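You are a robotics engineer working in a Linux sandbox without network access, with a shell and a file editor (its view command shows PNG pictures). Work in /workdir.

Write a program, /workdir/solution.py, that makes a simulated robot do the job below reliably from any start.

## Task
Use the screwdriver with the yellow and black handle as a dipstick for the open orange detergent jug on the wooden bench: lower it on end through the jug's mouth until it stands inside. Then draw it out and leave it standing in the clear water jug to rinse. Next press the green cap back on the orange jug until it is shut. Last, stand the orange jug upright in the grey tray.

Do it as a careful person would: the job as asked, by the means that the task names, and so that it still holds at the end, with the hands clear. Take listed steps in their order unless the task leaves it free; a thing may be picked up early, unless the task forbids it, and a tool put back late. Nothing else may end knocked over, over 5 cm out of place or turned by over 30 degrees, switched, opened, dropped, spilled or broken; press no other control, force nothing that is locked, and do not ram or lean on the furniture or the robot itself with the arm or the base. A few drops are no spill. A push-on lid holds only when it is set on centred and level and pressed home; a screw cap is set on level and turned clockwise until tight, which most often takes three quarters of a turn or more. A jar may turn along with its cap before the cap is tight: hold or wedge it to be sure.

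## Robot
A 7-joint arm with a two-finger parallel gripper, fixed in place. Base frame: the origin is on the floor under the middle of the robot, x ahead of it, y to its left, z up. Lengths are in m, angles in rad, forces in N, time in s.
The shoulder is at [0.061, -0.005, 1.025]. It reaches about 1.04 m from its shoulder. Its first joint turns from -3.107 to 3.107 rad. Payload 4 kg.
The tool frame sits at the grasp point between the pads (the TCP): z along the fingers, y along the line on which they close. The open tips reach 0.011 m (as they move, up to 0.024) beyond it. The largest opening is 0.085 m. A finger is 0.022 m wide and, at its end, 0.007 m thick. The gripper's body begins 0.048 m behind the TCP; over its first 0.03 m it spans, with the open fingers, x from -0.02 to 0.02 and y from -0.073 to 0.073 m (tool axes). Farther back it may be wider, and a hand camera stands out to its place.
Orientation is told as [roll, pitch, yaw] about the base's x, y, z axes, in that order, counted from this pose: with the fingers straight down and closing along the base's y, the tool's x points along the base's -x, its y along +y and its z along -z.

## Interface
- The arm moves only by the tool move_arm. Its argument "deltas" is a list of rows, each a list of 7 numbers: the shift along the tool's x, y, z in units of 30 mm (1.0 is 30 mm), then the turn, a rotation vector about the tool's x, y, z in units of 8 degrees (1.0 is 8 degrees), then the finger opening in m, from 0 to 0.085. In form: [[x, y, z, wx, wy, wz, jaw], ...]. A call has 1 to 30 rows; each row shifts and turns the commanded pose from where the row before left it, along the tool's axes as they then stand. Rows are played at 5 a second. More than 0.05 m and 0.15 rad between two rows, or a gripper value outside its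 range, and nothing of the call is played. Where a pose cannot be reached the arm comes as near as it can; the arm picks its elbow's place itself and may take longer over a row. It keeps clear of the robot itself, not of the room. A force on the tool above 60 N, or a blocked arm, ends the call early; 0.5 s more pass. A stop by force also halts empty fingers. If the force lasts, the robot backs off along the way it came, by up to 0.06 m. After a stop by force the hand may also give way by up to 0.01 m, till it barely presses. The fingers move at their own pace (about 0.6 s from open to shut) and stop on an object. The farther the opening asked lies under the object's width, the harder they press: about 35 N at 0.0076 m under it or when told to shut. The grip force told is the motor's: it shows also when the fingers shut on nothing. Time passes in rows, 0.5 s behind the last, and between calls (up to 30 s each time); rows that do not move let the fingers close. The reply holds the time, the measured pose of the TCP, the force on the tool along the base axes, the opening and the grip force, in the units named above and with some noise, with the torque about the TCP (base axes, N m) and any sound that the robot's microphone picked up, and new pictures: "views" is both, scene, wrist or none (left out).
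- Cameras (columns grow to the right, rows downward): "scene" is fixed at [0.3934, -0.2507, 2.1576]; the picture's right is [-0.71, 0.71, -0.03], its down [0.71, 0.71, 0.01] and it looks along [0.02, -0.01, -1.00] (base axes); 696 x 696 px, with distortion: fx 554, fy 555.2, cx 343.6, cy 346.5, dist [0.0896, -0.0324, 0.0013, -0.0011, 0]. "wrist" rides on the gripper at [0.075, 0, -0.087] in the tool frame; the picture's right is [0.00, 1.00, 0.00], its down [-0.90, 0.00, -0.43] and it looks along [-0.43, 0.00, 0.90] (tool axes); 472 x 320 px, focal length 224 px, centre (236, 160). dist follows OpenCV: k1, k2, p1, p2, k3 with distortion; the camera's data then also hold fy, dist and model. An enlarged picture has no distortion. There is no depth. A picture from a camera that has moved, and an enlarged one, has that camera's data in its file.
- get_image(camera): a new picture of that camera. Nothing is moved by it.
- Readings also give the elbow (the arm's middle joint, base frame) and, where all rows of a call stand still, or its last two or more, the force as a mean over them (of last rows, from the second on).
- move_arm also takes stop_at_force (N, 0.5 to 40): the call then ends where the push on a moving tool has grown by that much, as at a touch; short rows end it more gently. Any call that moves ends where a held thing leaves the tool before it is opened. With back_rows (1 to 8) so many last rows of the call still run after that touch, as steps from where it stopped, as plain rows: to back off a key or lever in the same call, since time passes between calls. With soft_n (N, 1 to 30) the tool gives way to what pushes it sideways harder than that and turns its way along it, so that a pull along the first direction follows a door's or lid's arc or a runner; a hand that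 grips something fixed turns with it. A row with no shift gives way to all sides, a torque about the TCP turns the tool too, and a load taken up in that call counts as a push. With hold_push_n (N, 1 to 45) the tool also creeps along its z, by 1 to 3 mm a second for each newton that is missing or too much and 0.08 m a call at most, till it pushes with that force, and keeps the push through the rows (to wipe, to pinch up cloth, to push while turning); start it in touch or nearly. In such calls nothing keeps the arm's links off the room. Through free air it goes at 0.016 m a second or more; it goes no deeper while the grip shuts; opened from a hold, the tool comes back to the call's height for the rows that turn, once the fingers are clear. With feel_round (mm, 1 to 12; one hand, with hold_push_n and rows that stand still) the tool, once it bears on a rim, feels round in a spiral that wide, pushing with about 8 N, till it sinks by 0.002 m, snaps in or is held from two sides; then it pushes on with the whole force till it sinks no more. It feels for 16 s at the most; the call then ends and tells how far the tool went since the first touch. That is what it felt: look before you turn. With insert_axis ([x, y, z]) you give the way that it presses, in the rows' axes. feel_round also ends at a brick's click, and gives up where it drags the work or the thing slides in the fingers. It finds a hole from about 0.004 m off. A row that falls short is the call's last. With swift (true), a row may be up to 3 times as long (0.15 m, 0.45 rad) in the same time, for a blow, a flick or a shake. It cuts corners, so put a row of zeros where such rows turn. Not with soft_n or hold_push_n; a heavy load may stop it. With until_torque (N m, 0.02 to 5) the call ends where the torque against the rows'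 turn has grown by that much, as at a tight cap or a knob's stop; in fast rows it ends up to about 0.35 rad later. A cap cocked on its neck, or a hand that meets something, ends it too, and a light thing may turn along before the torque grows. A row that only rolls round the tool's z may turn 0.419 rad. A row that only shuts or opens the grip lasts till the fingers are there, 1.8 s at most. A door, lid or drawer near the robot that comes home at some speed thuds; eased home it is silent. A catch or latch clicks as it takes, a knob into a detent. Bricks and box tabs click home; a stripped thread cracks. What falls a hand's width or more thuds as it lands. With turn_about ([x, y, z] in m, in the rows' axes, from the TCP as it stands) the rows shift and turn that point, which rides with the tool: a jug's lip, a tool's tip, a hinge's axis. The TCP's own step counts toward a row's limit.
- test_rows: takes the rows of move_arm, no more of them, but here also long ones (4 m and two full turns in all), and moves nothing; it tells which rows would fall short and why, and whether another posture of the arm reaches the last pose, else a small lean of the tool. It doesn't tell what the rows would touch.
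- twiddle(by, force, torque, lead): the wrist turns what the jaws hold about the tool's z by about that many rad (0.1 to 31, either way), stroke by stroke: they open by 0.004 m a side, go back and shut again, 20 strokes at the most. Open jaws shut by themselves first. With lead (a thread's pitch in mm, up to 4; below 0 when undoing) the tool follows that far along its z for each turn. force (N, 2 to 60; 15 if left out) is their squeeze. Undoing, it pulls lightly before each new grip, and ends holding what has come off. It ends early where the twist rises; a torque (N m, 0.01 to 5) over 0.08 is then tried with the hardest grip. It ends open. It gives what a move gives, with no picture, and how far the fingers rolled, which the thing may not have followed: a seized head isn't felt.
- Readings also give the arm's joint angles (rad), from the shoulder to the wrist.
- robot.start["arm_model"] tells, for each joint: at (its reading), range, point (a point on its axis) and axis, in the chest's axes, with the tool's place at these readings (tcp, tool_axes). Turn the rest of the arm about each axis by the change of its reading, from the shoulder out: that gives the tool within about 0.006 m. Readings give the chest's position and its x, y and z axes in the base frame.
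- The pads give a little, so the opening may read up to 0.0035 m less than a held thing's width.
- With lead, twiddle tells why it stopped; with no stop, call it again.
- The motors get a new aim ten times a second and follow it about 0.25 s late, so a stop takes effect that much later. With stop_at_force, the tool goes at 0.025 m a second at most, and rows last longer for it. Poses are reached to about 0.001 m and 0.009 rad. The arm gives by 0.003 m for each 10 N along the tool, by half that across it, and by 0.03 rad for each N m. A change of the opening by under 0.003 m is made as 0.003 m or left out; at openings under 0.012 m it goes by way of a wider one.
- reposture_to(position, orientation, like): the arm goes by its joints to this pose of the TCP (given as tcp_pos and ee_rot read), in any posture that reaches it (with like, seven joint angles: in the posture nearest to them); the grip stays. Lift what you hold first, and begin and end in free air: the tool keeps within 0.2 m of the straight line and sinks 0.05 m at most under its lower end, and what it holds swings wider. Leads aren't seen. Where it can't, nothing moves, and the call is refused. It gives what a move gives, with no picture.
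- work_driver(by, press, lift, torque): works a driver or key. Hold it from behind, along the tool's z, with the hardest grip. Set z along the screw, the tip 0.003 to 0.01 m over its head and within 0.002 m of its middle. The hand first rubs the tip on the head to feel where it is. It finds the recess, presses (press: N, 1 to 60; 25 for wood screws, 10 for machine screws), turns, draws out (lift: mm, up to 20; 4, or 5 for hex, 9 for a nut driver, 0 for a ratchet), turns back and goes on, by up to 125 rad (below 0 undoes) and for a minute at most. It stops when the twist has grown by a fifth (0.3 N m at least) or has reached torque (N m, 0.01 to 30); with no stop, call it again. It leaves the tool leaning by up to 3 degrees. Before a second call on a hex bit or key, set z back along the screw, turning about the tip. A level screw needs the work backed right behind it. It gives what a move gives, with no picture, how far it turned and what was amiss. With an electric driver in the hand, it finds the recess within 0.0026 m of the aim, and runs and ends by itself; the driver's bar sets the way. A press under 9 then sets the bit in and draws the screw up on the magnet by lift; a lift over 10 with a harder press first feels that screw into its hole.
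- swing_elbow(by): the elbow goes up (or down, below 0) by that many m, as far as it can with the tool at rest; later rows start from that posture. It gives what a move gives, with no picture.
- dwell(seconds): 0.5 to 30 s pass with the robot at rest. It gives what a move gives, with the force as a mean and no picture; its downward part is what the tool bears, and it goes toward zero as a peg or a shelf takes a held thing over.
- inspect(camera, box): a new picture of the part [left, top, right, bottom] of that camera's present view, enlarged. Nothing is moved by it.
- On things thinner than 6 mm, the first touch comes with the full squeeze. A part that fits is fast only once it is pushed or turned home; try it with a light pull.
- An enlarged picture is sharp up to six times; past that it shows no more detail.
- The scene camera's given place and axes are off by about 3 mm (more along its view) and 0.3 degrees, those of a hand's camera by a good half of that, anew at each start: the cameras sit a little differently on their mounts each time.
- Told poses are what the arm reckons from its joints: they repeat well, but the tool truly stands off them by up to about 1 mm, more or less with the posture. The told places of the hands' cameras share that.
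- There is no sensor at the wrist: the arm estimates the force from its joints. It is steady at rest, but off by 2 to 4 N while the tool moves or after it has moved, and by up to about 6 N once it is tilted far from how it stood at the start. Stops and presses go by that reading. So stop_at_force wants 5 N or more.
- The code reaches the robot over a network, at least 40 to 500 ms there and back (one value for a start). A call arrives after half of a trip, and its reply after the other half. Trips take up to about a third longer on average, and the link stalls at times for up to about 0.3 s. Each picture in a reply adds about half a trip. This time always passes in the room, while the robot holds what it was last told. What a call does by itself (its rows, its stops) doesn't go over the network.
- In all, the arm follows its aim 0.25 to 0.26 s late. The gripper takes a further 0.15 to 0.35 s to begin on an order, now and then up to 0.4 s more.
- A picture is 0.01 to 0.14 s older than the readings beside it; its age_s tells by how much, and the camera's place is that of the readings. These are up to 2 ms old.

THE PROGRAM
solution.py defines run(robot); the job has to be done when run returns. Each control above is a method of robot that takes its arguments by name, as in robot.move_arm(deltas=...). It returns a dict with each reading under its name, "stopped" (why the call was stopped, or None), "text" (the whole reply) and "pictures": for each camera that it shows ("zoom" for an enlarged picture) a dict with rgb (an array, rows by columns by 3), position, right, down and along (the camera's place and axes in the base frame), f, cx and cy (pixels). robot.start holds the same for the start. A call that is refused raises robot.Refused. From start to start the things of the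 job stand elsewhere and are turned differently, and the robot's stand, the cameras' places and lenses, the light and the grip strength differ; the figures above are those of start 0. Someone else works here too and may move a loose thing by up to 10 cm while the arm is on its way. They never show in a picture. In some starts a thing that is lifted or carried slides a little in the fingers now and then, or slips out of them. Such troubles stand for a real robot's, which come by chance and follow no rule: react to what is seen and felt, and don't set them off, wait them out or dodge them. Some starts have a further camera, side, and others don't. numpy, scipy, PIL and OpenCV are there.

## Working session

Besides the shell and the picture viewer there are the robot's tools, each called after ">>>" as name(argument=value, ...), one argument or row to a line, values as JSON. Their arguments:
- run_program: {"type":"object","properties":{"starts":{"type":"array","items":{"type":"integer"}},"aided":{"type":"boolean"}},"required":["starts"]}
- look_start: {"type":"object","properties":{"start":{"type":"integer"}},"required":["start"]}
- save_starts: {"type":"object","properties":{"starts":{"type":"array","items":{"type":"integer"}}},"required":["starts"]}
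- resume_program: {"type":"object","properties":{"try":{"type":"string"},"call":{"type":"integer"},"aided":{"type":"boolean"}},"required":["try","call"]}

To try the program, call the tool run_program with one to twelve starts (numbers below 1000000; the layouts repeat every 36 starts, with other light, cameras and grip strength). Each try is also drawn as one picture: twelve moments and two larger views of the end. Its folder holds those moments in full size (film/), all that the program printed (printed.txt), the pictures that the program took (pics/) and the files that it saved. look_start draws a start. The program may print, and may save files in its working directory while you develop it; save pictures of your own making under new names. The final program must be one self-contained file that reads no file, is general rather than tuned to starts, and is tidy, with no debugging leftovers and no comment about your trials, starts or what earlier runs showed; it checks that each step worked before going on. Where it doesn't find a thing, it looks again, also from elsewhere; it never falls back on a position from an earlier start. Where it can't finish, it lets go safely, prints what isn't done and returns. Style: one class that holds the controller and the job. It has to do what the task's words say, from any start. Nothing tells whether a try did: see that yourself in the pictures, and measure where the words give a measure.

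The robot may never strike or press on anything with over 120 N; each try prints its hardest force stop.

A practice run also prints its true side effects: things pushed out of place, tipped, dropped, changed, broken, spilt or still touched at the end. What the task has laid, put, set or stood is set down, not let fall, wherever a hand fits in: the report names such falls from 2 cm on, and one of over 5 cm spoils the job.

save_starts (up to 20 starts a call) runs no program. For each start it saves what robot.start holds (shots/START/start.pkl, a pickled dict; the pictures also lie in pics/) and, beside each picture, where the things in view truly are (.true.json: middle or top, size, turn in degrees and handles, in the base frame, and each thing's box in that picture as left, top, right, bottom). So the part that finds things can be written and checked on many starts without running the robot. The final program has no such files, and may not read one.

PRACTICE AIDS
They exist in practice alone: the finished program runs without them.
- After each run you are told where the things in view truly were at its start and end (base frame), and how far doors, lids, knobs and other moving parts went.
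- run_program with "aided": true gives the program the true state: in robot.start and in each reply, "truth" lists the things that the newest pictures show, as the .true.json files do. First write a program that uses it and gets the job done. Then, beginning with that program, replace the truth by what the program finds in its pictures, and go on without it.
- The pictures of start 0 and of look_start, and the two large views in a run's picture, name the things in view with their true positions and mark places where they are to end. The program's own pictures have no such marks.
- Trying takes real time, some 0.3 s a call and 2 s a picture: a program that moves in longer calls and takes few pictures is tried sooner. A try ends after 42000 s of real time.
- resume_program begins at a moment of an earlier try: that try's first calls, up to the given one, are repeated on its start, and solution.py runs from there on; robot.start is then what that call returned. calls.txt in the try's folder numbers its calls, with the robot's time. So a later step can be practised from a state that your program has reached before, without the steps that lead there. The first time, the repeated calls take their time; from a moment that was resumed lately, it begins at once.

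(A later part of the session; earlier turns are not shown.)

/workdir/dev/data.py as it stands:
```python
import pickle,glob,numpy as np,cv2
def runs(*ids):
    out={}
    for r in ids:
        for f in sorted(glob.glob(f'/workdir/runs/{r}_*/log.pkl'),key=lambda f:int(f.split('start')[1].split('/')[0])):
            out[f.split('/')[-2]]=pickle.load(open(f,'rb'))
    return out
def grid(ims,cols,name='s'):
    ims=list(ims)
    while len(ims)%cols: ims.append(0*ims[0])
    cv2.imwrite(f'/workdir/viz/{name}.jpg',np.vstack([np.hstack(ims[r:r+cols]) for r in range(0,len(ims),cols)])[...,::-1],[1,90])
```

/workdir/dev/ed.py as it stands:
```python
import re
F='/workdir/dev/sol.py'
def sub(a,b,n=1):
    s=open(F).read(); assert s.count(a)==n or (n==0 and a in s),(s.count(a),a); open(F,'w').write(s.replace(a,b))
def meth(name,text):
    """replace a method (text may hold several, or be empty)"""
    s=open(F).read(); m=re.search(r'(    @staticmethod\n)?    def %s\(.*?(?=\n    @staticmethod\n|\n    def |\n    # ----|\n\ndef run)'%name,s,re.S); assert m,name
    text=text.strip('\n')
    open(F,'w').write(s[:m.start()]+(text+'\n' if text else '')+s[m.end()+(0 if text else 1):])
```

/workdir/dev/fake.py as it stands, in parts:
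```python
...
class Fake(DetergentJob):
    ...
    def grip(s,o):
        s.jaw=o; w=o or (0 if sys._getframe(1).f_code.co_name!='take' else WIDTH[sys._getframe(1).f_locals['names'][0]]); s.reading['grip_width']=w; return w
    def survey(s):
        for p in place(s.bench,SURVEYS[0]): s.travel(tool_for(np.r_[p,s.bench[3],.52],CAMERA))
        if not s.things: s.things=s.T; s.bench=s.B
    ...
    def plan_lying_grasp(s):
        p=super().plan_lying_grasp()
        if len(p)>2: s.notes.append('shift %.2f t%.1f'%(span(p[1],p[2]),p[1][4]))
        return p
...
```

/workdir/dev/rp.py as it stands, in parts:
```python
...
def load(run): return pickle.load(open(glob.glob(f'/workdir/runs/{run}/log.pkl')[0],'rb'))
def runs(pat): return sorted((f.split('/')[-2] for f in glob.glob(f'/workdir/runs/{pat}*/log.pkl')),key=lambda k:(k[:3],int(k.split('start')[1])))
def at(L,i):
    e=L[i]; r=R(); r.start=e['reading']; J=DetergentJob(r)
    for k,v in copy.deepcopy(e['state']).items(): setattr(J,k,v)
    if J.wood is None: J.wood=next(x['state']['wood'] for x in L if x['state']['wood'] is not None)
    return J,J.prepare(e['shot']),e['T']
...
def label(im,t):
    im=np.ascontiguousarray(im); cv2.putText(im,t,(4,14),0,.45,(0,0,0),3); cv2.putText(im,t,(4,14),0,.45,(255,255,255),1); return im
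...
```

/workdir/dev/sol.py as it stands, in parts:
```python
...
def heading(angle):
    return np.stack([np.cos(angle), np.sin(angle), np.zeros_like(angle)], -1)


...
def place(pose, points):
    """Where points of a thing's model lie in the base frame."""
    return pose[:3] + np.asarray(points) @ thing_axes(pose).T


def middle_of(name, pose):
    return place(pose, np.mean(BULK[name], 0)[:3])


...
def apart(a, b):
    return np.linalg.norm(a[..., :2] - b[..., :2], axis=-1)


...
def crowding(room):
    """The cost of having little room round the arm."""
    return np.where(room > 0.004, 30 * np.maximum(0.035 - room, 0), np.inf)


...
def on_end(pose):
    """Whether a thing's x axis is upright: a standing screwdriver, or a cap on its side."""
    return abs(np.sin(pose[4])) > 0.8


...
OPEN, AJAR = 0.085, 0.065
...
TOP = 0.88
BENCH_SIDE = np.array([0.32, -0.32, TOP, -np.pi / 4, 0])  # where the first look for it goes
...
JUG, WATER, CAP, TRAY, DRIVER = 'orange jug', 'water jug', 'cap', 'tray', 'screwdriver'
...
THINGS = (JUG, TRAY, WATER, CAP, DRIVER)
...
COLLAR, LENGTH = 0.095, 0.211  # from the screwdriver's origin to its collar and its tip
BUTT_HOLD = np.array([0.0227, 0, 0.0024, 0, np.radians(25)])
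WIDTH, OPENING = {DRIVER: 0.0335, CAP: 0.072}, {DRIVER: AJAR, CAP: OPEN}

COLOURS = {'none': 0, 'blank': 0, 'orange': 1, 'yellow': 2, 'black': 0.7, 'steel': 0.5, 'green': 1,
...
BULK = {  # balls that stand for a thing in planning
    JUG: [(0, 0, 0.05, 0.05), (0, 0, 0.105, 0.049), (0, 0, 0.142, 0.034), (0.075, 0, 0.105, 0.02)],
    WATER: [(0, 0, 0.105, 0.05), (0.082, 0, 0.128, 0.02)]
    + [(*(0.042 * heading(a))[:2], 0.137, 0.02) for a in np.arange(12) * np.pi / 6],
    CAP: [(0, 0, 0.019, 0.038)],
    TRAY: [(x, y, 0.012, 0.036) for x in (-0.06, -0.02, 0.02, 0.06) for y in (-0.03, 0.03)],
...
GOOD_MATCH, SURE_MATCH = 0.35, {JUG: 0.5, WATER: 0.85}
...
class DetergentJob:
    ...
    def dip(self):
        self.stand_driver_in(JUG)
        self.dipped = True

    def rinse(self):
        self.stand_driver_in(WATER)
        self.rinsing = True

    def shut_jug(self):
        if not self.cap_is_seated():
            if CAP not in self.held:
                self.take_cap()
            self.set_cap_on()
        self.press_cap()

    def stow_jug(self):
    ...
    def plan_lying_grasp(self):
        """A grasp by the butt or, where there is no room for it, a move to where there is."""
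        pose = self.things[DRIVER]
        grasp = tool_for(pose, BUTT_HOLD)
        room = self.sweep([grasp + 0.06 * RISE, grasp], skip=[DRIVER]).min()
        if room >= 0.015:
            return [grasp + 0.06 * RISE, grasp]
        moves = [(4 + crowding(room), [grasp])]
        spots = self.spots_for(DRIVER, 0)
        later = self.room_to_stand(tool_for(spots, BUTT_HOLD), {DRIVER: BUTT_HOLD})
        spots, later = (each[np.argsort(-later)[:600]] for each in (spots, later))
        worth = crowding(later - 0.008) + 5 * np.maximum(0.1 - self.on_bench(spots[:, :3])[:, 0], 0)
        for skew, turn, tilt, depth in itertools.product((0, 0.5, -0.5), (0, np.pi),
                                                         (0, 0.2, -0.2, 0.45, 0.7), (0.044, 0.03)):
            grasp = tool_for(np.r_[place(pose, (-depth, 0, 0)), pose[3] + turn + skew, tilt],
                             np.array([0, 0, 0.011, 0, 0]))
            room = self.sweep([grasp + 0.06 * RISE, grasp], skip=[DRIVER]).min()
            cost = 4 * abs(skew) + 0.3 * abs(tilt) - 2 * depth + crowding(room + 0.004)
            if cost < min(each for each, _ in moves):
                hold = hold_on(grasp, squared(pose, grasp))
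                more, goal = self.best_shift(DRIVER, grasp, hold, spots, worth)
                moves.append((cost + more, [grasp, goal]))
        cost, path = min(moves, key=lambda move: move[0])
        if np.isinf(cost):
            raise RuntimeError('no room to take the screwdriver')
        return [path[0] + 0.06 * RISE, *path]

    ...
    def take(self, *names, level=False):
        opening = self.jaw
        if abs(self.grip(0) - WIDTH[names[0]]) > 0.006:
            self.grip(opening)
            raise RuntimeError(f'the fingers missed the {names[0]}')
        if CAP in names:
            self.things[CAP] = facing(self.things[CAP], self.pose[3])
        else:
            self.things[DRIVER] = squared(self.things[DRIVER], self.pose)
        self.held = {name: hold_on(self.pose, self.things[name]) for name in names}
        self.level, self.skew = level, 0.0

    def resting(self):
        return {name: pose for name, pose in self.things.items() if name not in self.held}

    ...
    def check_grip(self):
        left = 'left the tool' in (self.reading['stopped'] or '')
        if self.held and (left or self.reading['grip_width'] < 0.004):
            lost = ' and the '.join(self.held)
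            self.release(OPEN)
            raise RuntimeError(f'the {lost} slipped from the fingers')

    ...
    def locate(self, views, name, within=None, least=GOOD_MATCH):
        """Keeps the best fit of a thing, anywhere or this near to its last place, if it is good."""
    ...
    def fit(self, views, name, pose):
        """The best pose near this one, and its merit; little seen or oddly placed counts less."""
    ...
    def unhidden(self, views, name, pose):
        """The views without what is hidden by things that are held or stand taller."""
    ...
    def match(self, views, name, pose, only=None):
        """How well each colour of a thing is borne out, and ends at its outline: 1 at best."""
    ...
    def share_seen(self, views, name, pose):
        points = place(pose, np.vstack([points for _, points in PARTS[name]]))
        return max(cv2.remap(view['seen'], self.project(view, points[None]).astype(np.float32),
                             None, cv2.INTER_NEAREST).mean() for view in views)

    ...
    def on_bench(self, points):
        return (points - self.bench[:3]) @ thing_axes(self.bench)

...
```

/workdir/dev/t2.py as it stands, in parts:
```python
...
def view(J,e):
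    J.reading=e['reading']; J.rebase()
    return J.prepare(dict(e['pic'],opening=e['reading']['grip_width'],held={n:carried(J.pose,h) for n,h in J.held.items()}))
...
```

View /workdir/runs/024_start65/film.png

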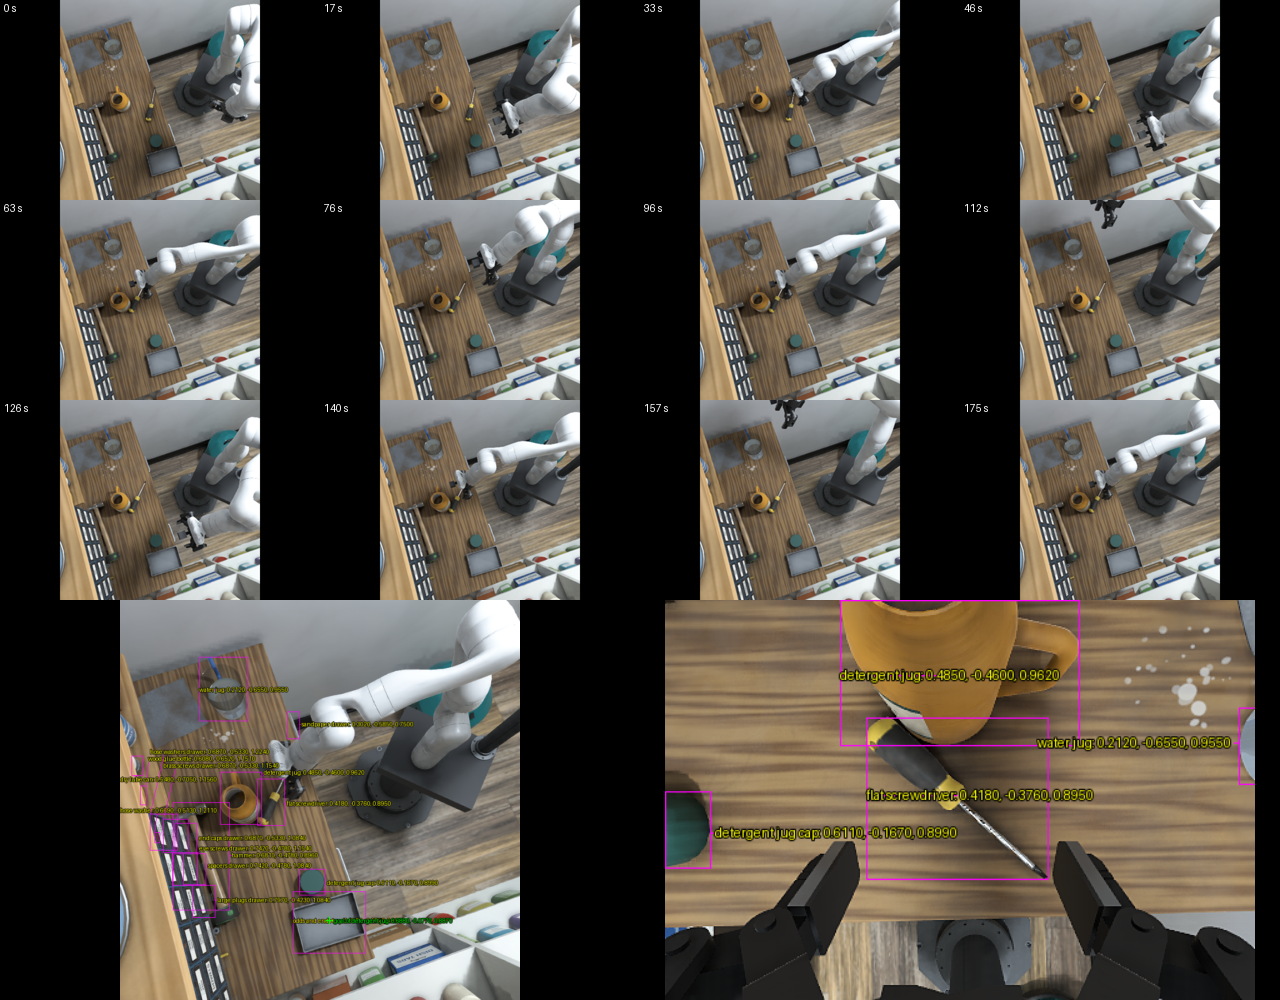

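```bash
cd /workdir/dev; grep -h -A0 " grip 0 " ../runs/022_start5[0-6]/log.txt | awk '{print $4, $5}' | sort | tr '\n' ';'; echo
cat > fake2.py <<'EOF'
"""offline: the driver moved by the other worker, also right up to other things; only the pick + dip is planned"""
from fake import *
import fake
def trial(i,seed,who=DRIVER,near=True):
    f=Fake(i); g=np.random.default_rng(seed*100+i); f.bench=f.B
    for _ in range(400):
        p=f.T[who]+np.r_[heading(g.uniform(0,7))*g.uniform(.04,.1),g.normal()*.25,0]
        b=np.array(BULK[who]); b[:,3]-=.002; P=place(p,b[:,:3]); L=f.on_bench(P)
        if (L[:,0]-b[:,3]*.5).min()<0 or (L[:,0]+b[:,3]).max()>.29 or (abs(L[:,1])+b[:,3]).max()>.52: continue
        def gap(m):
            B=np.array(BULK[m]); B=B[:1] if m in(JUG,WATER) else B
            return (apart(P[:,None],place(f.T[m],B[:,:3]))-b[:,3:]-B[:,3]+.002).min()
        d=min(gap(m) for m in THINGS if m!=who)
        if d>.002 and (d<.03 or not near): break
    else: return None
    f.T[who]=p; f.bench=BENCH_SIDE
    try:
        f.survey(); f.dip()
        if who!=DRIVER: f.rinse(); f.shut_jug(); f.stow_jug()
    except RuntimeError as e: return (i,seed,round(d,3),str(e),f.notes)
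    return (i,seed,round(d,3),'',f.notes)
if __name__=='__main__':
    who=dict(d=DRIVER,c=CAP,j=JUG,w=WATER,t=TRAY)[sys.argv[1]]; n=bad=0; t=time.time()
    for seed in map(int,sys.argv[2:]):
        for i in range(36):
            r=trial(i,seed,who)
            if r is None: continue
            n+=1
            if r[3] or os.environ.get('ALL'): print(*r,flush=True)
            bad+=bool(r[3])
    print(bad,'of',n,'%.0fs'%(time.time()-t))
EOF
(timeout 550 python fake2.py d 1 > /tmp/f1.txt 2>&1 &) ; timeout 550 python fake2.py d 2 > /tmp/f2.txt 2>&1; sleep 5; cat /tmp/f1.txt /tmp/f2.txt
```

```text
 ; ; ; ; ; ; ; ; ; ; ; ; ; ; ; ; ; ; ; ; ; ; ; ; ; ; ; ; ; ; ; ; ; ; ; ; ; ; ; ; ;0.0 16.9;0.0 19.7;0.0 22.1;0.0 24.2;0.0 29.8;0.0 31.1;0.0 32.3;0.0328 40.9;0.0328 41.0;0.0333 20.3;0.0333 24.6;0.0333 29.7;0.0335 42.7;0.0336 20.5;0.0336 29.5;0.0336 29.8;0.0336 32.7;0.0337 24.7;0.0337 37.8;0.034 25.1;0.034 33.3;0.034 33.9;0.034 37.9;0.034 40.5;0.0341 43.0;0.0343 24.9;0.0707 24.9;0.0707 37.3;0.0715 20.7;0.0715 30.2;0.0715 42.6;0.072 33.3;0.072 33.9;0.0721 25.1;0.0722 37.7;0.0723 29.7;0.0723 42.9;0.0727 40.5;0.0727 41.1;0.0728 21.5;0.0728 24.7;0.0728 42.6;
0 1 0.018 no room to take the screwdriver []
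1 of 36 94s
0 of 36 97s
```

```bash
cd /workdir/dev; cat > /tmp/e2.py <<'EOF'
import sys; sys.path.insert(0,'/workdir/dev')
from ed import *
sub("""        for skew, turn, tilt, depth in itertools.product((0, 0.5, -0.5), (0, np.pi),
                                                         (0, 0.2, -0.2, 0.45, 0.7), (0.044, 0.03)):
""","""        for skew, depth, turn, tilt in itertools.product((0, 0.5, -0.5), DEPTHS, (0, np.pi),
                                                         (0, 0.2, -0.2, 0.45, 0.7)):
""")
sub("cost = 4 * abs(skew) + 0.3 * abs(tilt) - 2 * depth + crowding(room + 0.004)","cost = 4 * abs(skew) + 0.3 * abs(tilt) + DEPTHS[depth] + crowding(room + 0.004)")
sub("""WIDTH, OPENING = {DRIVER: 0.0335, CAP: 0.072}, {DRIVER: AJAR, CAP: OPEN}
""","""# Where, from its butt, a lying screwdriver may be taken to move it, and what each place costs.
DEPTHS = {0.044: 0, 0.03: 0.03, 0.122: 1, 0.155: 1.5}
WIDTH, OPENING = {DRIVER: 0.0335, CAP: 0.072}, {DRIVER: AJAR, CAP: OPEN}
SHAFT_WIDTH = 0.005
""")
sub("""        opening = self.jaw
        if abs(self.grip(0) - WIDTH[names[0]]) > 0.006:
""","""        opening, width = self.jaw, WIDTH[names[0]]
        if DRIVER in names and apart(self.pose, self.things[DRIVER]) > COLLAR:
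            width = SHAFT_WIDTH
        if abs(self.grip(0) - width) > min(0.006, 0.6 * width):
""")
sub("self.reading['grip_width'] < 0.004","self.reading['grip_width'] < 0.002")
EOF
python /tmp/e2.py; sed -i "s/else WIDTH\[sys._getframe(1).f_locals\['names'\]\[0\]\])/else sys._getframe(1).f_locals['width'])/" fake.py; grep -n "f_locals" fake.py
cat > /tmp/t65.py <<'EOF'
import sys; sys.path.insert(0,'/workdir/dev')
from fake import *
f=Fake(29); print(f.T[JUG]); f.T[DRIVER]=np.array([.522,-.378,TOP+.0155,-.017,0]); f.survey(); f.grip(AJAR)
t=time.time(); print(np.array(f.plan_lying_grasp()),time.time()-t); f.dip(); print(f.notes)
EOF
timeout 100 python /tmp/t65.py; ALL=1 timeout 400 python fake2.py d 1 | head -40
cat > ../solution.py <<'EOF'
import sys
sys.path.insert(0,'/workdir/dev')
from dbg import run
EOF
```

```text
46:        s.jaw=o; w=o or (0 if sys._getframe(1).f_code.co_name!='take' else sys._getframe(1).f_locals['width']); s.reading['grip_width']=w; return w
[ 0.503 -0.446  0.88  -2.461  0.   ]
[[ 0.398 -0.376  0.966 -3.159 -0.2  ]
 [ 0.398 -0.376  0.906 -3.159 -0.2  ]
 [ 0.353 -0.357  0.906 -2.551 -0.2  ]] 4.053076505661011
['shift 0.17 t-0.2', 'shift 0.11 t-0.2']
0 1 0.018  ['shift 0.21 t0.7']
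1 1 0.028  []
2 1 0.029  ['shift 0.15 t0.5']
3 1 0.012  []
4 1 0.02  ['shift 0.21 t0.5', '2via']
5 1 0.011  ['shift 0.17 t0.0', '2via']
6 1 0.025  ['shift 0.40 t0.0', '2via']
7 1 0.019  ['shift 0.16 t0.0']
8 1 0.009  ['shift 0.36 t-0.2']
9 1 0.018  ['2via']
10 1 0.012  ['shift 0.12 t0.0', '4via']
11 1 0.03  ['shift 0.08 t0.0']
12 1 0.003  ['shift 0.39 t0.0']
13 1 0.012  ['shift 0.20 t0.0', '2via']
14 1 0.015  ['shift 0.16 t0.5']
15 1 0.029  []
16 1 0.018  ['shift 0.31 t-0.2']
17 1 0.017  []
18 1 0.022  ['3via']
19 1 0.02  ['shift 0.37 t0.2', '2via']
20 1 0.003  ['shift 0.32 t0.2', '3via', '2via']
21 1 0.006  ['shift 0.23 t0.5']
22 1 0.01  []
23 1 0.01  ['shift 0.23 t-0.2']
24 1 0.028  ['shift 0.62 t0.5', '2via']
25 1 0.015  ['shift 0.25 t-0.2', '2via', '2via', '2via']
26 1 0.013  ['shift 0.15 t-0.2']
27 1 0.028  ['shift 0.26 t0.2']
28 1 0.011  []
29 1 0.022  ['shift 0.07 t0.0']
30 1 0.022  []
31 1 0.025  ['shift 0.16 t0.0']
32 1 0.023  []
33 1 0.003  ['shift 0.29 t-0.2', '2via', '2via']
34 1 0.022  ['shift 0.27 t0.0']
35 1 0.022  []
0 of 36 112s
```

```bash
cd /workdir; cat solution.py; grep -n "DEPTHS\|SHAFT_WIDTH" dev/sol.py
```

```text
import sys
sys.path.insert(0,'/workdir/dev')
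from dbg import run
178:DEPTHS = {0.044: 0, 0.03: 0.03, 0.122: 1, 0.155: 1.5}
180:SHAFT_WIDTH = 0.005
359:        for skew, depth, turn, tilt in itertools.product((0, 0.5, -0.5), DEPTHS, (0, np.pi),
364:            cost = 4 * abs(skew) + 0.3 * abs(tilt) + DEPTHS[depth] + crowding(room + 0.004)
635:            width = SHAFT_WIDTH
```

>>> run_program(
  starts=[65],
  aided=true,
)

```text
start 65: the program ran to its end; ended at 261 s after 124 calls; force stops 0; side effects: none; picture: runs/025_start65/film.png
truly, at the start (base frame, m): flat screwdriver middle [0.424, -0.287, 0.895], turned -165.0 degrees; detergent jug middle [0.485, -0.46, 0.962], turned -141.0 degrees; water jug middle [0.212, -0.655, 0.955], turned -130.0 degrees; odds and ends tray middle [0.688, -0.077, 0.895], turned 132.0 degrees
truly, at the end (base frame, m): flat screwdriver middle [0.215, -0.66, 0.988], turned 75.0 degrees; detergent jug middle [0.678, -0.088, 0.966], turned -86.0 degrees; water jug middle [0.211, -0.656, 0.955], turned -131.0 degrees; odds and ends tray middle [0.688, -0.077, 0.895], turned 132.0 degrees
truly, parts that move: hex nuts drawer slides from 0 (shut) to 105 (open) mm: 0 at the start, 0 to 0 on the way, 0 at the end; tap seals drawer slides from 0 (shut) to 105 (open) mm: 0 at the start, 0 to 0 on the way, 0 at the end; machine bolts drawer slides from 0 (shut) to 105 (open) mm: 0 at the start, 0 to 0 on the way, 0 at the end; wire nuts drawer slides from 0 (shut) to 105 (open) mm: 0 at the start, 0 to 0 on the way, 0 at the end; flat washers drawer slides from 0 (shut) to 105 (open) mm: 0 at the start, 0 to 0 on the way, 0 at the end; shelf pins drawer slides from 0 (shut) to 105 (open) mm: 0 at the start, 0 to 0 on the way, 0 at the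 end; bumpers drawer slides from 0 (shut) to 105 (open) mm: -0 at the start, -0 to -0 on the way, -0 at the end; wall plugs drawer slides from 0 (shut) to 105 (open) mm: -0 at the start, -0 to -0 on the way, -0 at the end
```

```bash
cd /workdir; python dev/sum.py 025; grep -v "^[0-9]* PIC" runs/025_start65/log.txt | sed -n 8,62p | cut -c1-200
```

```text
025_start65 17 sag 0.00 q3 2.0 > 0.0 | grip 37.6 | below 0.76 | below 0.93 | capz 12 | 197 snap@press_cap F21.9 | 260 sag 0.04 q3 1.4 > 0.1 | 260 P28 err water jug [  9 -10   0]
26   loc orange jug True [ 0.504 -0.447  0.88   3.849  0.   ] moved None err [ 1 -1  1] 2
26   loc tray True [ 0.692 -0.079  0.88   2.296  0.   ] moved None err [ 4 -2  0] 0
26   loc water jug True [ 0.23  -0.645  0.88   3.976  0.   ] moved None err [ 4 -6  0] -2
26   loc cap True [ 0.615 -0.168  0.88   0.     0.   ] moved None
26   loc screwdriver True [ 0.527 -0.262  0.895  0.247  0.   ] moved None err [ 3 -3  0] -1
33  mv dip/stand_driver_in/take_driver/pick_up/look_down_at/travel [ 0.402 -0.269  1.045 -0.667  0.45 ] 1 err [ 0 -2  0] [-2.0, 1.7, 0.7] 0.0851 
35   loc screwdriver True [ 0.528 -0.261  0.895  0.254  0.   ] moved [1 1 0] err [ 4 -2  0] -1
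36  grip 0.065 0.0653 0.0
40  mv dip/stand_driver_in/take_driver/pick_up/approach/travel [ 0.509 -0.266  0.967  0.254 -0.436] 1 err [0 0 0] [-0.6, 1.1, -0.4] 0.0653 
40   loc screwdriver True [ 0.526 -0.259  0.895  0.262  0.   ] moved [-2  2  0] err [2 0 0] 0
44  mv dip/stand_driver_in/take_driver/pick_up/lower [ 0.507 -0.264  0.907  0.254 -0.436] 1 err [ 0  1 -1] [-1.5, 1.3, 1.1] 0.0653 
46  grip 0 0.0333 37.6
47  mv dip/stand_driver_in/take_driver [ 0.507 -0.264  0.947  0.254 -0.436] 1 err [ 0  1 -1] [0.6, 0.2, -1.8] 0.0333 
48   held screwdriver [19 -1  6] 25.6 0.7 err [-4  0 -2] tip [-3 -2 -5]
56  mv dip/stand_driver_in/look_aslant_at/travel [ 0.533 -0.316  1.179 -1.866  0.45 ] 2 err [0 1 1] [0.4, 0.6, -1.9] 0.0333 
58   held screwdriver [22 -3  2] 25.6 51.5 err [ 2 -1  1] tip [ 1 -4 -1]
58   loc orange jug True [ 0.503 -0.45   0.88   3.815  0.   ] moved [-1 -3  0] err [ 0 -4  1] 0
62  mv dip/stand_driver_in/travel [ 0.502 -0.439  1.262 -1.317  1.124] 1 err [0 1 1] [-1.2, 2.3, -2.8] 0.0333 
62   held screwdriver [22 -3  0] 26.4 90.6 err [2 2 3] tip [ 1 -5  3]
62   below orange jug 0.76
64  mv dip/stand_driver_in/settle [ 0.503 -0.44   1.261 -1.317  1.109] 1 err [ 0 -1  0] [-0.9, 3.1, -2.6] 0.0333 
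65  mv dip/stand_driver_in/settle [ 0.503 -0.44   1.261 -1.317  1.109] 1 err [0 0 0] [-1.3, 3.3, -2.8] 0.0333 
70  mv dip/stand_driver_in/lower [ 0.501 -0.44   1.161 -1.317  1.109] 1 err [-1  1 -1] [-2.2, 1.9, -0.1] 0.0333 
73  mv dip/stand_driver_in/lower [ 0.502 -0.452  1.095 -1.317  0.979] 1 err [-1  0 -1] [-1.2, 2.6, -0.8] 0.0333 
76  mv dip/stand_driver_in/set_down [ 0.502 -0.452  1.06  -1.317  0.979] 1 err [-1  1 19] [0.1, 2.4, -1.1] 0.0333 TOUCH
78  grip 0.065 0.0648 0.0
79  mv dip/stand_driver_in [ 0.484 -0.386  1.123 -1.317  0.983] 1 err [-1 -2  0] [-2.0, 2.5, -0.1] 0.0648 
80   loc screwdriver True [ 0.514 -0.467  1.092 -0.992  1.4  ] moved [ 7 -5 -5] err [ 2 -1 -1] 2
81  grip 0.065 0.0648 0.1
82  mv rinse/stand_driver_in/take_driver/draw_driver_from/approach/travel [ 0.475 -0.397  1.12  -1.061  0.964] 1 err [1 1 0] [0.0, 3.3, -0.7] 0.0648 
83   loc screwdriver True [ 0.515 -0.466  1.092 -0.966  1.404] moved [1 1 0] err [ 3  0 -1] 4
88  mv rinse/stand_driver_in/take_driver/draw_driver_from/lower [ 0.508 -0.453  1.075 -1.061  0.964] 1 err [0 0 0] [-2.7, 2.5, -1.0] 0.0648 
89  grip 0 0.0336 37.5
92  mv rinse/stand_driver_in/take_driver/draw_driver_from/lower [ 0.497 -0.44   1.096 -1.061  1.13 ] 1 err [0 0 0] [-3.5, 3.0, -3.2] 0.0336 
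100  mv rinse/stand_driver_in/take_driver/draw_driver_from/lower [ 0.497 -0.44   1.261 -1.061  1.13 ] 1 err [-2  0  1] [-1.6, 2.9, -1.9] 0.0336 
101   held screwdriver [23 -3 -1] 25.5 90.3 err [2 0 0] tip [ 1 -4  0]
107  mv rinse/stand_driver_in/look_aslant_at/travel [ 0.302 -0.52   1.179 -2.106  0.45 ] 2 err [1 0 0] [-0.7, 2.2, -1.7] 0.0336 
110   held screwdriver [23 -3 -2] 25.5 51.1 err [ 3 -2  2] tip [-4  0  0]
110   loc water jug True [ 0.223 -0.646  0.88   4.014  0.   ] moved [-7 -1  0] err [-3 -8  0] 0
114  mv rinse/stand_driver_in/travel [ 0.228 -0.639  1.245 -1.848  1.125] 2 err [1 0 0] [-0.6, 1.3, -2.2] 0.0336 
116   held screwdriver [24 -3 -3] 26.1 90.5 err [3 1 3] tip [-2 -3  3]
116   below water jug 0.93
117  mv rinse/stand_driver_in/settle [ 0.226 -0.639  1.243 -1.848  1.115] 1 err [0 0 0] [-0.5, 1.2, -1.9] 0.0333 
119  mv rinse/stand_driver_in/settle [ 0.226 -0.639  1.243 -1.848  1.115] 1 err [0 0 0] [-0.8, 0.9, -0.8] 0.0333 
123  mv rinse/stand_driver_in/lower [ 0.225 -0.639  1.158 -1.848  1.115] 1 err [-1 -1  0] [-0.2, 2.2, -2.3] 0.0333 
127  mv rinse/stand_driver_in/lower [ 0.211 -0.681  1.086 -1.848  0.801] 1 err [-1 -1  0] [-1.4, 2.5, -1.6] 0.0333 
130  mv rinse/stand_driver_in/set_down [ 0.211 -0.681  1.051 -1.848  0.801] 1 err [-1  0 20] [-1.2, 3.9, -0.6] 0.0333 TOUCH
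131  grip 0.065 0.0648 0.1
133  mv rinse/stand_driver_in [ 0.226 -0.626  1.127 -1.844  0.798] 1 err [ 0 -1  0] [-0.6, 0.6, -2.1] 0.0648 
134   loc screwdriver True [ 0.208 -0.696  1.086 -1.857  1.272] moved [-2 -1 -4] err [ 3 -2  0] 0
139  mv shut_jug/take_cap/pick_up/look_down_at/travel [ 0.586 -0.159  1.029 -0.293  0.45 ] 1 err [1 0 3] [-1.4, 0.5, -2.1] 0.0648 
140  mv shut_jug/take_cap/pick_up/look_down_at/travel/settle [ 0.586 -0.159  1.029 -0.293  0.45 ] 1 err [0 0 2] [-0.9, -0.2, -2.0] 0.0648 
141  mv shut_jug/take_cap/pick_up/look_down_at/travel/settle [ 0.586 -0.159  1.029 -0.293  0.45 ] 1 err [0 0 0] [-1.0, 0.1, -1.6] 0.0648 
142   loc cap True [ 0.613 -0.167  0.88   0.     0.   ] moved [-2  1  0] err [2 0 0] -135
144  grip 0.085 0.0848 0.2
```

```bash
cd /workdir; sed -n 14,32p runs/024_start65/calls.txt | cut -c1-140
```

```text
14 36.3 s move_arm
15 39.4 s move_arm
16 40.2 s move_arm
17 41.6 s move_arm
18 45.6 s move_arm
19 46.4 s move_arm
20 49.7 s move_arm
21 50.5 s move_arm
22 53.6 s move_arm
23 55.0 s swing_elbow
24 55.8 s move_arm
25 62.9 s move_arm
26 64.5 s move_arm
27 66.0 s move_arm
28 68.0 s move_arm
29 72.0 s move_arm
30 72.8 s move_arm
31 76.0 s move_arm
32 76.8 s move_arm
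```

>>> resume_program(
  try="024_start65",
  call=20,
  aided=true,
)

```text
start 65: the program ran to its end; ended at 328 s after 131 calls; force stops 0; side effects: none; picture: runs/026_start65/film.png
truly, at the start (base frame, m): flat screwdriver middle [0.424, -0.287, 0.895], turned -165.0 degrees; detergent jug middle [0.485, -0.46, 0.962], turned -141.0 degrees; water jug middle [0.212, -0.655, 0.955], turned -130.0 degrees; odds and ends tray middle [0.688, -0.077, 0.895], turned 132.0 degrees
truly, at the end (base frame, m): flat screwdriver middle [0.22, -0.661, 0.988], turned 66.0 degrees; detergent jug middle [0.68, -0.088, 0.966], turned -85.0 degrees; water jug middle [0.212, -0.655, 0.955], turned -130.0 degrees; odds and ends tray middle [0.688, -0.077, 0.895], turned 132.0 degrees
truly, parts that move: hex nuts drawer slides from 0 (shut) to 105 (open) mm: 0 at the start, 0 to 0 on the way, 0 at the end; tap seals drawer slides from 0 (shut) to 105 (open) mm: 0 at the start, 0 to 0 on the way, 0 at the end; machine bolts drawer slides from 0 (shut) to 105 (open) mm: 0 at the start, 0 to 0 on the way, 0 at the end; wire nuts drawer slides from 0 (shut) to 105 (open) mm: 0 at the start, 0 to 0 on the way, 0 at the end; flat washers drawer slides from 0 (shut) to 105 (open) mm: 0 at the start, 0 to 0 on the way, 0 at the end; shelf pins drawer slides from 0 (shut) to 105 (open) mm: 0 at the start, 0 to 0 on the way, 0 at the end; bumpers drawer slides from 0 (shut) to 105 (open) mm: -0 at the start, -0 to -0 on the way, -0 at the end; wall plugs drawer slides from 0 (shut) to 105 (open) mm: -0 at the start, -0 to -0 on the way, -0 at the end
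```

```bash
cd /workdir; python dev/sum.py 026; grep -v "^[0-9]* PIC" runs/026_start65/log.txt | grep -n "screwdriver\|pick_up\|grip" | sed -n 1,30p | cut -c1-190
```

```text
026_start65 grip 35.9 | reloc | below 0.77 | 153 P10 MOVED water jug [ -35 -118    0] | 153 P10 err water jug [ -30 -124    0] | 181 P13 MOVED water jug [ 29 119   0] | below 0.98 | capz 12 | 267 snap@press_cap F23.3 | 327 sag 0.01 q3 1.7 > 0.1 | 328 P30 err water jug [  8 -12   0]
1:50 CLEAR ['standing the screwdriver in the orange jug', 'standing the screwdriver in the water jug', 'pressing the cap shut', 'standing the orange jug in the tray']
2:50  grip 0.085 0.0851 0.1
10:64   loc screwdriver True [ 0.525 -0.378  0.895  0.015  0.   ] moved None err [ 3  1 -3] 3
11:71  mv dip/stand_driver_in/take_driver/pick_up/look_down_at/travel [ 0.4   -0.358  1.045 -0.812  0.45 ] 1 err [0 0 0] [-1.6, 2.1, -0.1] 0.0851 
12:71   loc screwdriver True [ 0.525 -0.377  0.895  0.037  0.   ] moved [0 2 0] err [ 4  3 -3] 4
13:73  grip 0.065 0.0653 0.0
14:82  mv dip/stand_driver_in/take_driver/pick_up/approach/travel [ 0.401 -0.381  0.966 -3.104 -0.2  ] 2 err [-1 -1 -1] [-0.7, 2.5, 0.0] 0.0653 
15:84   loc screwdriver True [ 0.523 -0.378  0.895  0.034  0.   ] moved [-2 -2  0] err [ 2  1 -3] 4
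16:88  mv dip/stand_driver_in/take_driver/pick_up/lower [ 0.399 -0.383  0.906 -3.104 -0.2  ] 1 err [0 0 0] [-2.0, 1.6, 0.0] 0.0653 
17:90  grip 0 0.0061 35.9
18:91  mv dip/stand_driver_in/take_driver/pick_up [ 0.399 -0.383  0.946 -3.104 -0.2  ] 1 err [0 0 0] [-1.9, 2.4, -3.4] 0.0061 
19:94  mv dip/stand_driver_in/take_driver/pick_up/travel [ 0.356 -0.362  0.946 -2.551 -0.2  ] 2 err [ 1 -1  0] [-1.4, 0.6, 0.5] 0.0061 
20:100  mv dip/stand_driver_in/take_driver/pick_up/set_down [ 0.356 -0.362  0.891 -2.551 -0.2  ] 1 err [ 0 -1 15] [-1.1, 1.5, -1.4] 0.0061 TOUCH
21:101  grip 0.065 0.0653 0.0
22:102  mv dip/stand_driver_in/take_driver/pick_up [ 0.356 -0.362  0.966 -2.555 -0.206] 1 err [-1  0  0] [-1.9, -0.6, -1.2] 0.0653 
23:106  mv dip/stand_driver_in/take_driver/pick_up/look_down_at/travel [ 0.352 -0.329  1.045 -0.844  0.45 ] 1 err [0 1 0] [-0.5, 2.1, -0.4] 0.0653 
24:107   loc screwdriver True [ 0.461 -0.293  0.895 -5.689  0.   ] moved [ 1  0 -1] err [ 2  2 -3] 3
25:108  grip 0.065 0.0653 0.1
26:112  mv dip/stand_driver_in/take_driver/pick_up/approach/travel [ 0.445 -0.304  0.967  0.594 -0.436] 1 err [0 1 1] [-0.1, 2.0, -0.9] 0.0653 
27:113   loc screwdriver True [ 0.456 -0.293  0.895 -5.689  0.   ] moved [-5 -1  0] err [-3  1 -3] 3
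28:116  mv dip/stand_driver_in/take_driver/pick_up/lower [ 0.44  -0.304  0.907  0.594 -0.436] 1 err [ 0 -1  0] [0.4, 2.0, 0.7] 0.0653 
29:118  grip 0 0.0336 37.8
31:121   held screwdriver [22  0  3] 25.3 0.6 err [-5  0 -3] tip [  4 -14   2]
33:130   held screwdriver [24 -3  0] 25.6 51.6 err [ 5 -3 -1] tip [-8  5  1]
36:135   held screwdriver [24 -2 -1] 27.0 91.1 err [5 1 0] tip [-10  -7   0]
43:151  grip 0.065 0.0653 0.1
46:153   loc screwdriver True [ 0.507 -0.466  1.093 -1.312  1.418] moved [ 0 -3 -2] err [ 6 -3 -1] 27
47:155  grip 0.065 0.0653 0.1
49:156   loc screwdriver True [ 0.507 -0.466  1.092 -1.319  1.416] moved [0 0 0] err [ 6 -3 -1] 27
51:162  grip 0 0.0336 38.3
```

View /workdir/runs/026_start65/film.png

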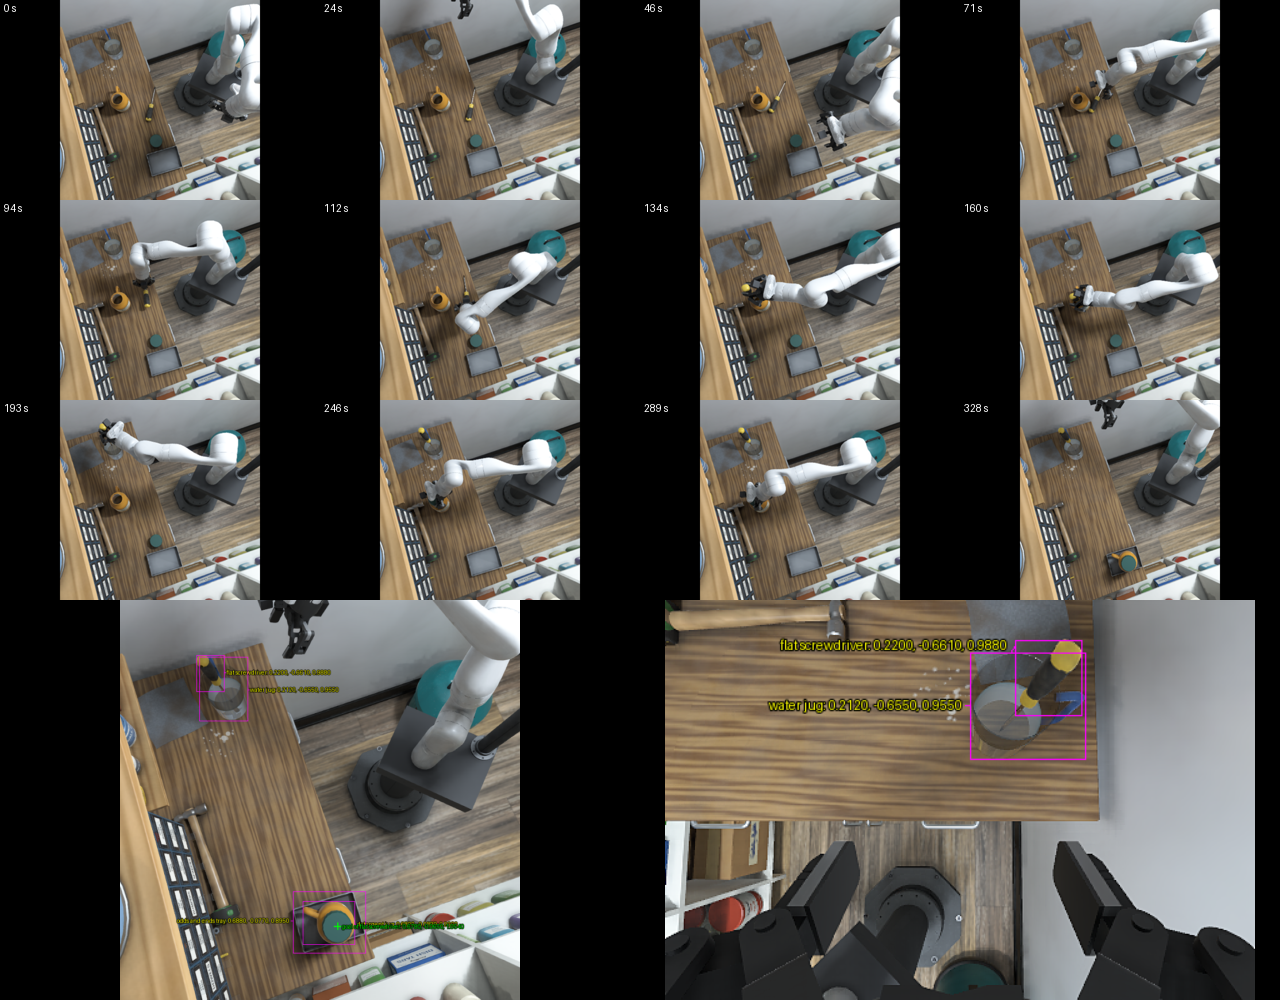

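```bash
cd /workdir/dev; sed -i 's/^SHAFT_WIDTH = 0.005/SHAFT_WIDTH = 0.006/' sol.py; timeout 100 python rp.py 2 026_start65:10,11,12,13; cat > /tmp/t1.py <<'EOF'
import sys; sys.path.insert(0,'/workdir/dev')
from rp import *
L=load('026_start65'); J,v,T=at(L,10)
for p in (J.things[WATER],L[11]['state']['things'][WATER]):
    vs=J.unhidden([v],WATER,p); print(p,J.share_seen(vs,WATER,p),J.match(vs,WATER,p),J.match(vs,WATER,p,'blue'),J.match(vs,WATER,p,'water'),J.fit([v],WATER,p))
EOF
timeout 100 python /tmp/t1.py
```

```text
[ 0.231 -0.644  0.88   3.961  0.   ] 0.7142857142857143 0.34284233123463204 -0.2779001210728466 0.9635847835421106 (np.float64(0.35417163654190315), array([ 0.235, -0.63 ,  0.88 ,  3.999,  0.   ]))
[ 0.196 -0.762  0.88   2.827  0.   ] 0.5238095238095238 0.6664685323375688 0.38922262978687716 0.9653836064879844 (np.float64(0.6664685323375688), array([ 0.196, -0.762,  0.88 ,  2.827,  0.   ]))
```

View /workdir/viz/s.jpg

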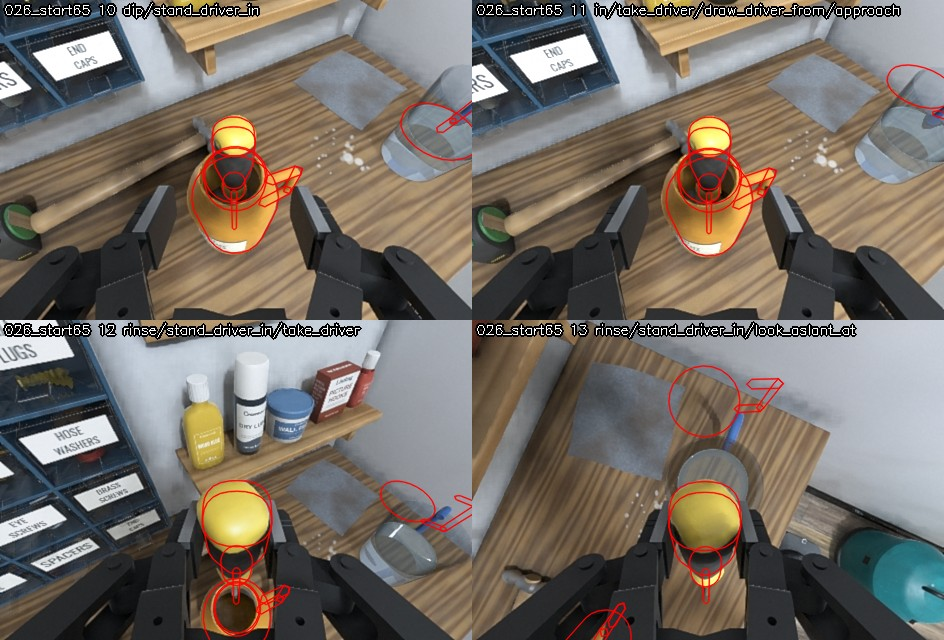

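```bash
cd /workdir/dev; cat > u1.py <<'EOF'
"""replay: side-glance updates; for each resting thing in each observe picture: match of the belief, steepness, share seen"""
from rp import *
rows=[]
for run in sys.argv[1:]:
  for r in runs(run):
    L=load(r)
    for i,e in enumerate(L):
        if 'survey' in e['tag'] or not e['state']['things']: continue
        J,v,T=at(L,i)
        for n,p in J.resting().items():
            if on_end(p): continue
            vs=J.unhidden([v],n,p); sh=J.share_seen(vs,n,p)
            if sh<=.4: continue
            m=J.match(vs,n,p); d=middle_of(n,p)-v['position']; steep=np.degrees(np.arctan2(np.hypot(*d[:2]),-d[2]))
            err=apart(p,T[n]) if n in T else np.nan
            rows.append((n,m,sh,steep,err))
            if m<GOOD_MATCH:
                ok=J.locate([v],n,.16,least=.6); q=J.things[n]; J.things[n]=p
                if ok: print(r,i,e['tag'][-28:],n,'m %.2f sh %.2f steep %.0f err %.0f > %.0f moved %.0f sh2 %.2f m2 %.2f'%(m,sh,steep,err*1e3,1e3*apart(q,T[n]) if n in T else np.nan,1e3*apart(p,q),J.share_seen(J.unhidden([v],n,q),n,q),J.match(J.unhidden([v],n,q),n,q)),flush=True)
print(len(rows))
EOF
(timeout 560 python u1.py 019 021 025 026 > /tmp/u1.txt 2>&1 &); timeout 560 python u1.py 022 012 > /tmp/u2.txt 2>&1; sleep 3; cat /tmp/u1.txt /tmp/u2.txt | cut -c1-170
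```

```text
021_start45 10 take_driver/pick_up/approach water jug m 0.28 sh 0.61 steep 63 err 4 > 11 moved 15 sh2 0.68 m2 0.82
021_start46 4 take_driver/pick_up/approach screwdriver m -1.19 sh 0.92 steep 5 err 86 > 4 moved 90 sh2 0.68 m2 0.86
026_start65 10 dip/stand_driver_in water jug m 0.34 sh 0.71 steep 61 err 8 > 127 moved 123 sh2 0.52 m2 0.67
026_start65 12 /stand_driver_in/take_driver water jug m -0.22 sh 0.86 steep 53 err 127 > 5 moved 122 sh2 1.00 m2 0.62
026_start65 13 and_driver_in/look_aslant_at water jug m -0.81 sh 1.00 steep 23 err 127 > 4 moved 123 sh2 0.76 m2 0.63
463
022_start54 4 take_driver/pick_up/approach screwdriver m -1.18 sh 1.00 steep 58 err 89 > 86 moved 38 sh2 0.50 m2 0.63
022_start56 5 take_driver/pick_up/approach screwdriver m 0.19 sh 0.92 steep 17 err 90 > 2 moved 92 sh2 1.00 m2 0.84
012_start24 4 iver/pick_up_driver/approach screwdriver m -1.20 sh 0.92 steep 5 err 111 > 1 moved 110 sh2 0.92 m2 0.95
012_start24 5 iver/pick_up_driver/approach screwdriver m 0.23 sh 0.92 steep 34 err 1 > 3 moved 3 sh2 0.92 m2 0.90
644
```

```bash
cd /workdir/dev; cat > /tmp/e3.py <<'EOF'
import sys; sys.path.insert(0,'/workdir/dev')
from ed import *
meth('update','''
    def update(self, view, name):
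        """Locates this thing anew, and any other that is plainly no longer where it was."""
        for other, pose in self.resting().items():
            sight = middle_of(other, pose) - view['position']
            if other == name or on_end(pose) or np.hypot(*sight[:2]) > -1.2 * sight[2]:
                continue  # a shallow view misleads
            views = self.unhidden([view], other, pose)
            if (self.share_seen(views, other, pose) > 0.4
                    and self.match(views, other, pose) < GOOD_MATCH):
                self.locate([view], other, 0.16, least=0.6)
        return self.locate([view], name, 0.16)
''')
EOF
python /tmp/e3.py; cd ..; sed -n 66,104p runs/024_start67/calls.txt | tr '\n' ';'; ls runs/024_start67/pics/*wrist.png | xargs -n1 basename | tr '\n' ' '
```

```text
66 152.9 s swing_elbow;67 153.8 s move_arm;68 155.9 s move_arm;69 156.7 s move_arm;70 159.5 s move_arm;71 160.3 s move_arm;72 161.1 s move_arm;73 166.5 s move_arm;74 168.1 s move_arm;75 169.3 s move_arm;76 170.9 s move_arm;77 171.8 s move_arm;78 174.0 s move_arm;79 174.8 s move_arm;80 178.7 s move_arm;81 179.5 s move_arm;82 182.1 s move_arm;83 182.9 s move_arm;84 185.6 s move_arm;85 186.4 s move_arm;86 192.2 s move_arm;87 193.1 s move_arm;88 195.6 s move_arm;89 199.9 s move_arm;90 200.7 s move_arm;91 201.6 s move_arm;92 202.4 s move_arm;93 203.2 s move_arm;94 204.7 s move_arm;95 206.3 s move_arm;96 207.2 s move_arm;97 210.9 s move_arm;98 211.7 s move_arm;99 215.3 s move_arm;100 216.2 s move_arm;101 218.9 s move_arm;102 220.5 s move_arm;103 223.9 s move_arm;104 225.6 s move_arm;000_wrist.png 004_wrist.png 006_wrist.png 009_wrist.png 012_wrist.png 016_wrist.png 018_wrist.png 023_wrist.png 026_wrist.png 028_wrist.png 040_wrist.png 044_wrist.png 052_wrist.png 057_wrist.png 060_wrist.png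 071_wrist.png 074_wrist.png 077_wrist.png 081_wrist.png 086_wrist.png 088_wrist.png 098_wrist.png 103_wrist.png 105_wrist.png 107_wrist.png 110_wrist.png 120_wrist.png 122_wrist.png 125_wrist.png 127_wrist.png 133_wrist.png 142_wrist.png 145_wrist.png 150_wrist.png 
```

```bash
cd /workdir/dev; cat > mp.py <<'EOF'
"""mp.py COLS run n,n,.. : montage of a run's own wrist pictures"""
import sys,cv2,numpy as np
from rp import label,grid
grid([label(cv2.imread(f'/workdir/runs/{sys.argv[2]}/pics/{int(n):03d}_wrist.png')[...,::-1],n) for n in sys.argv[3].split(',')],int(sys.argv[1]))
EOF
timeout 60 python mp.py 3 024_start67 86,88,98,103,105,110
```

```text
(no output)
```

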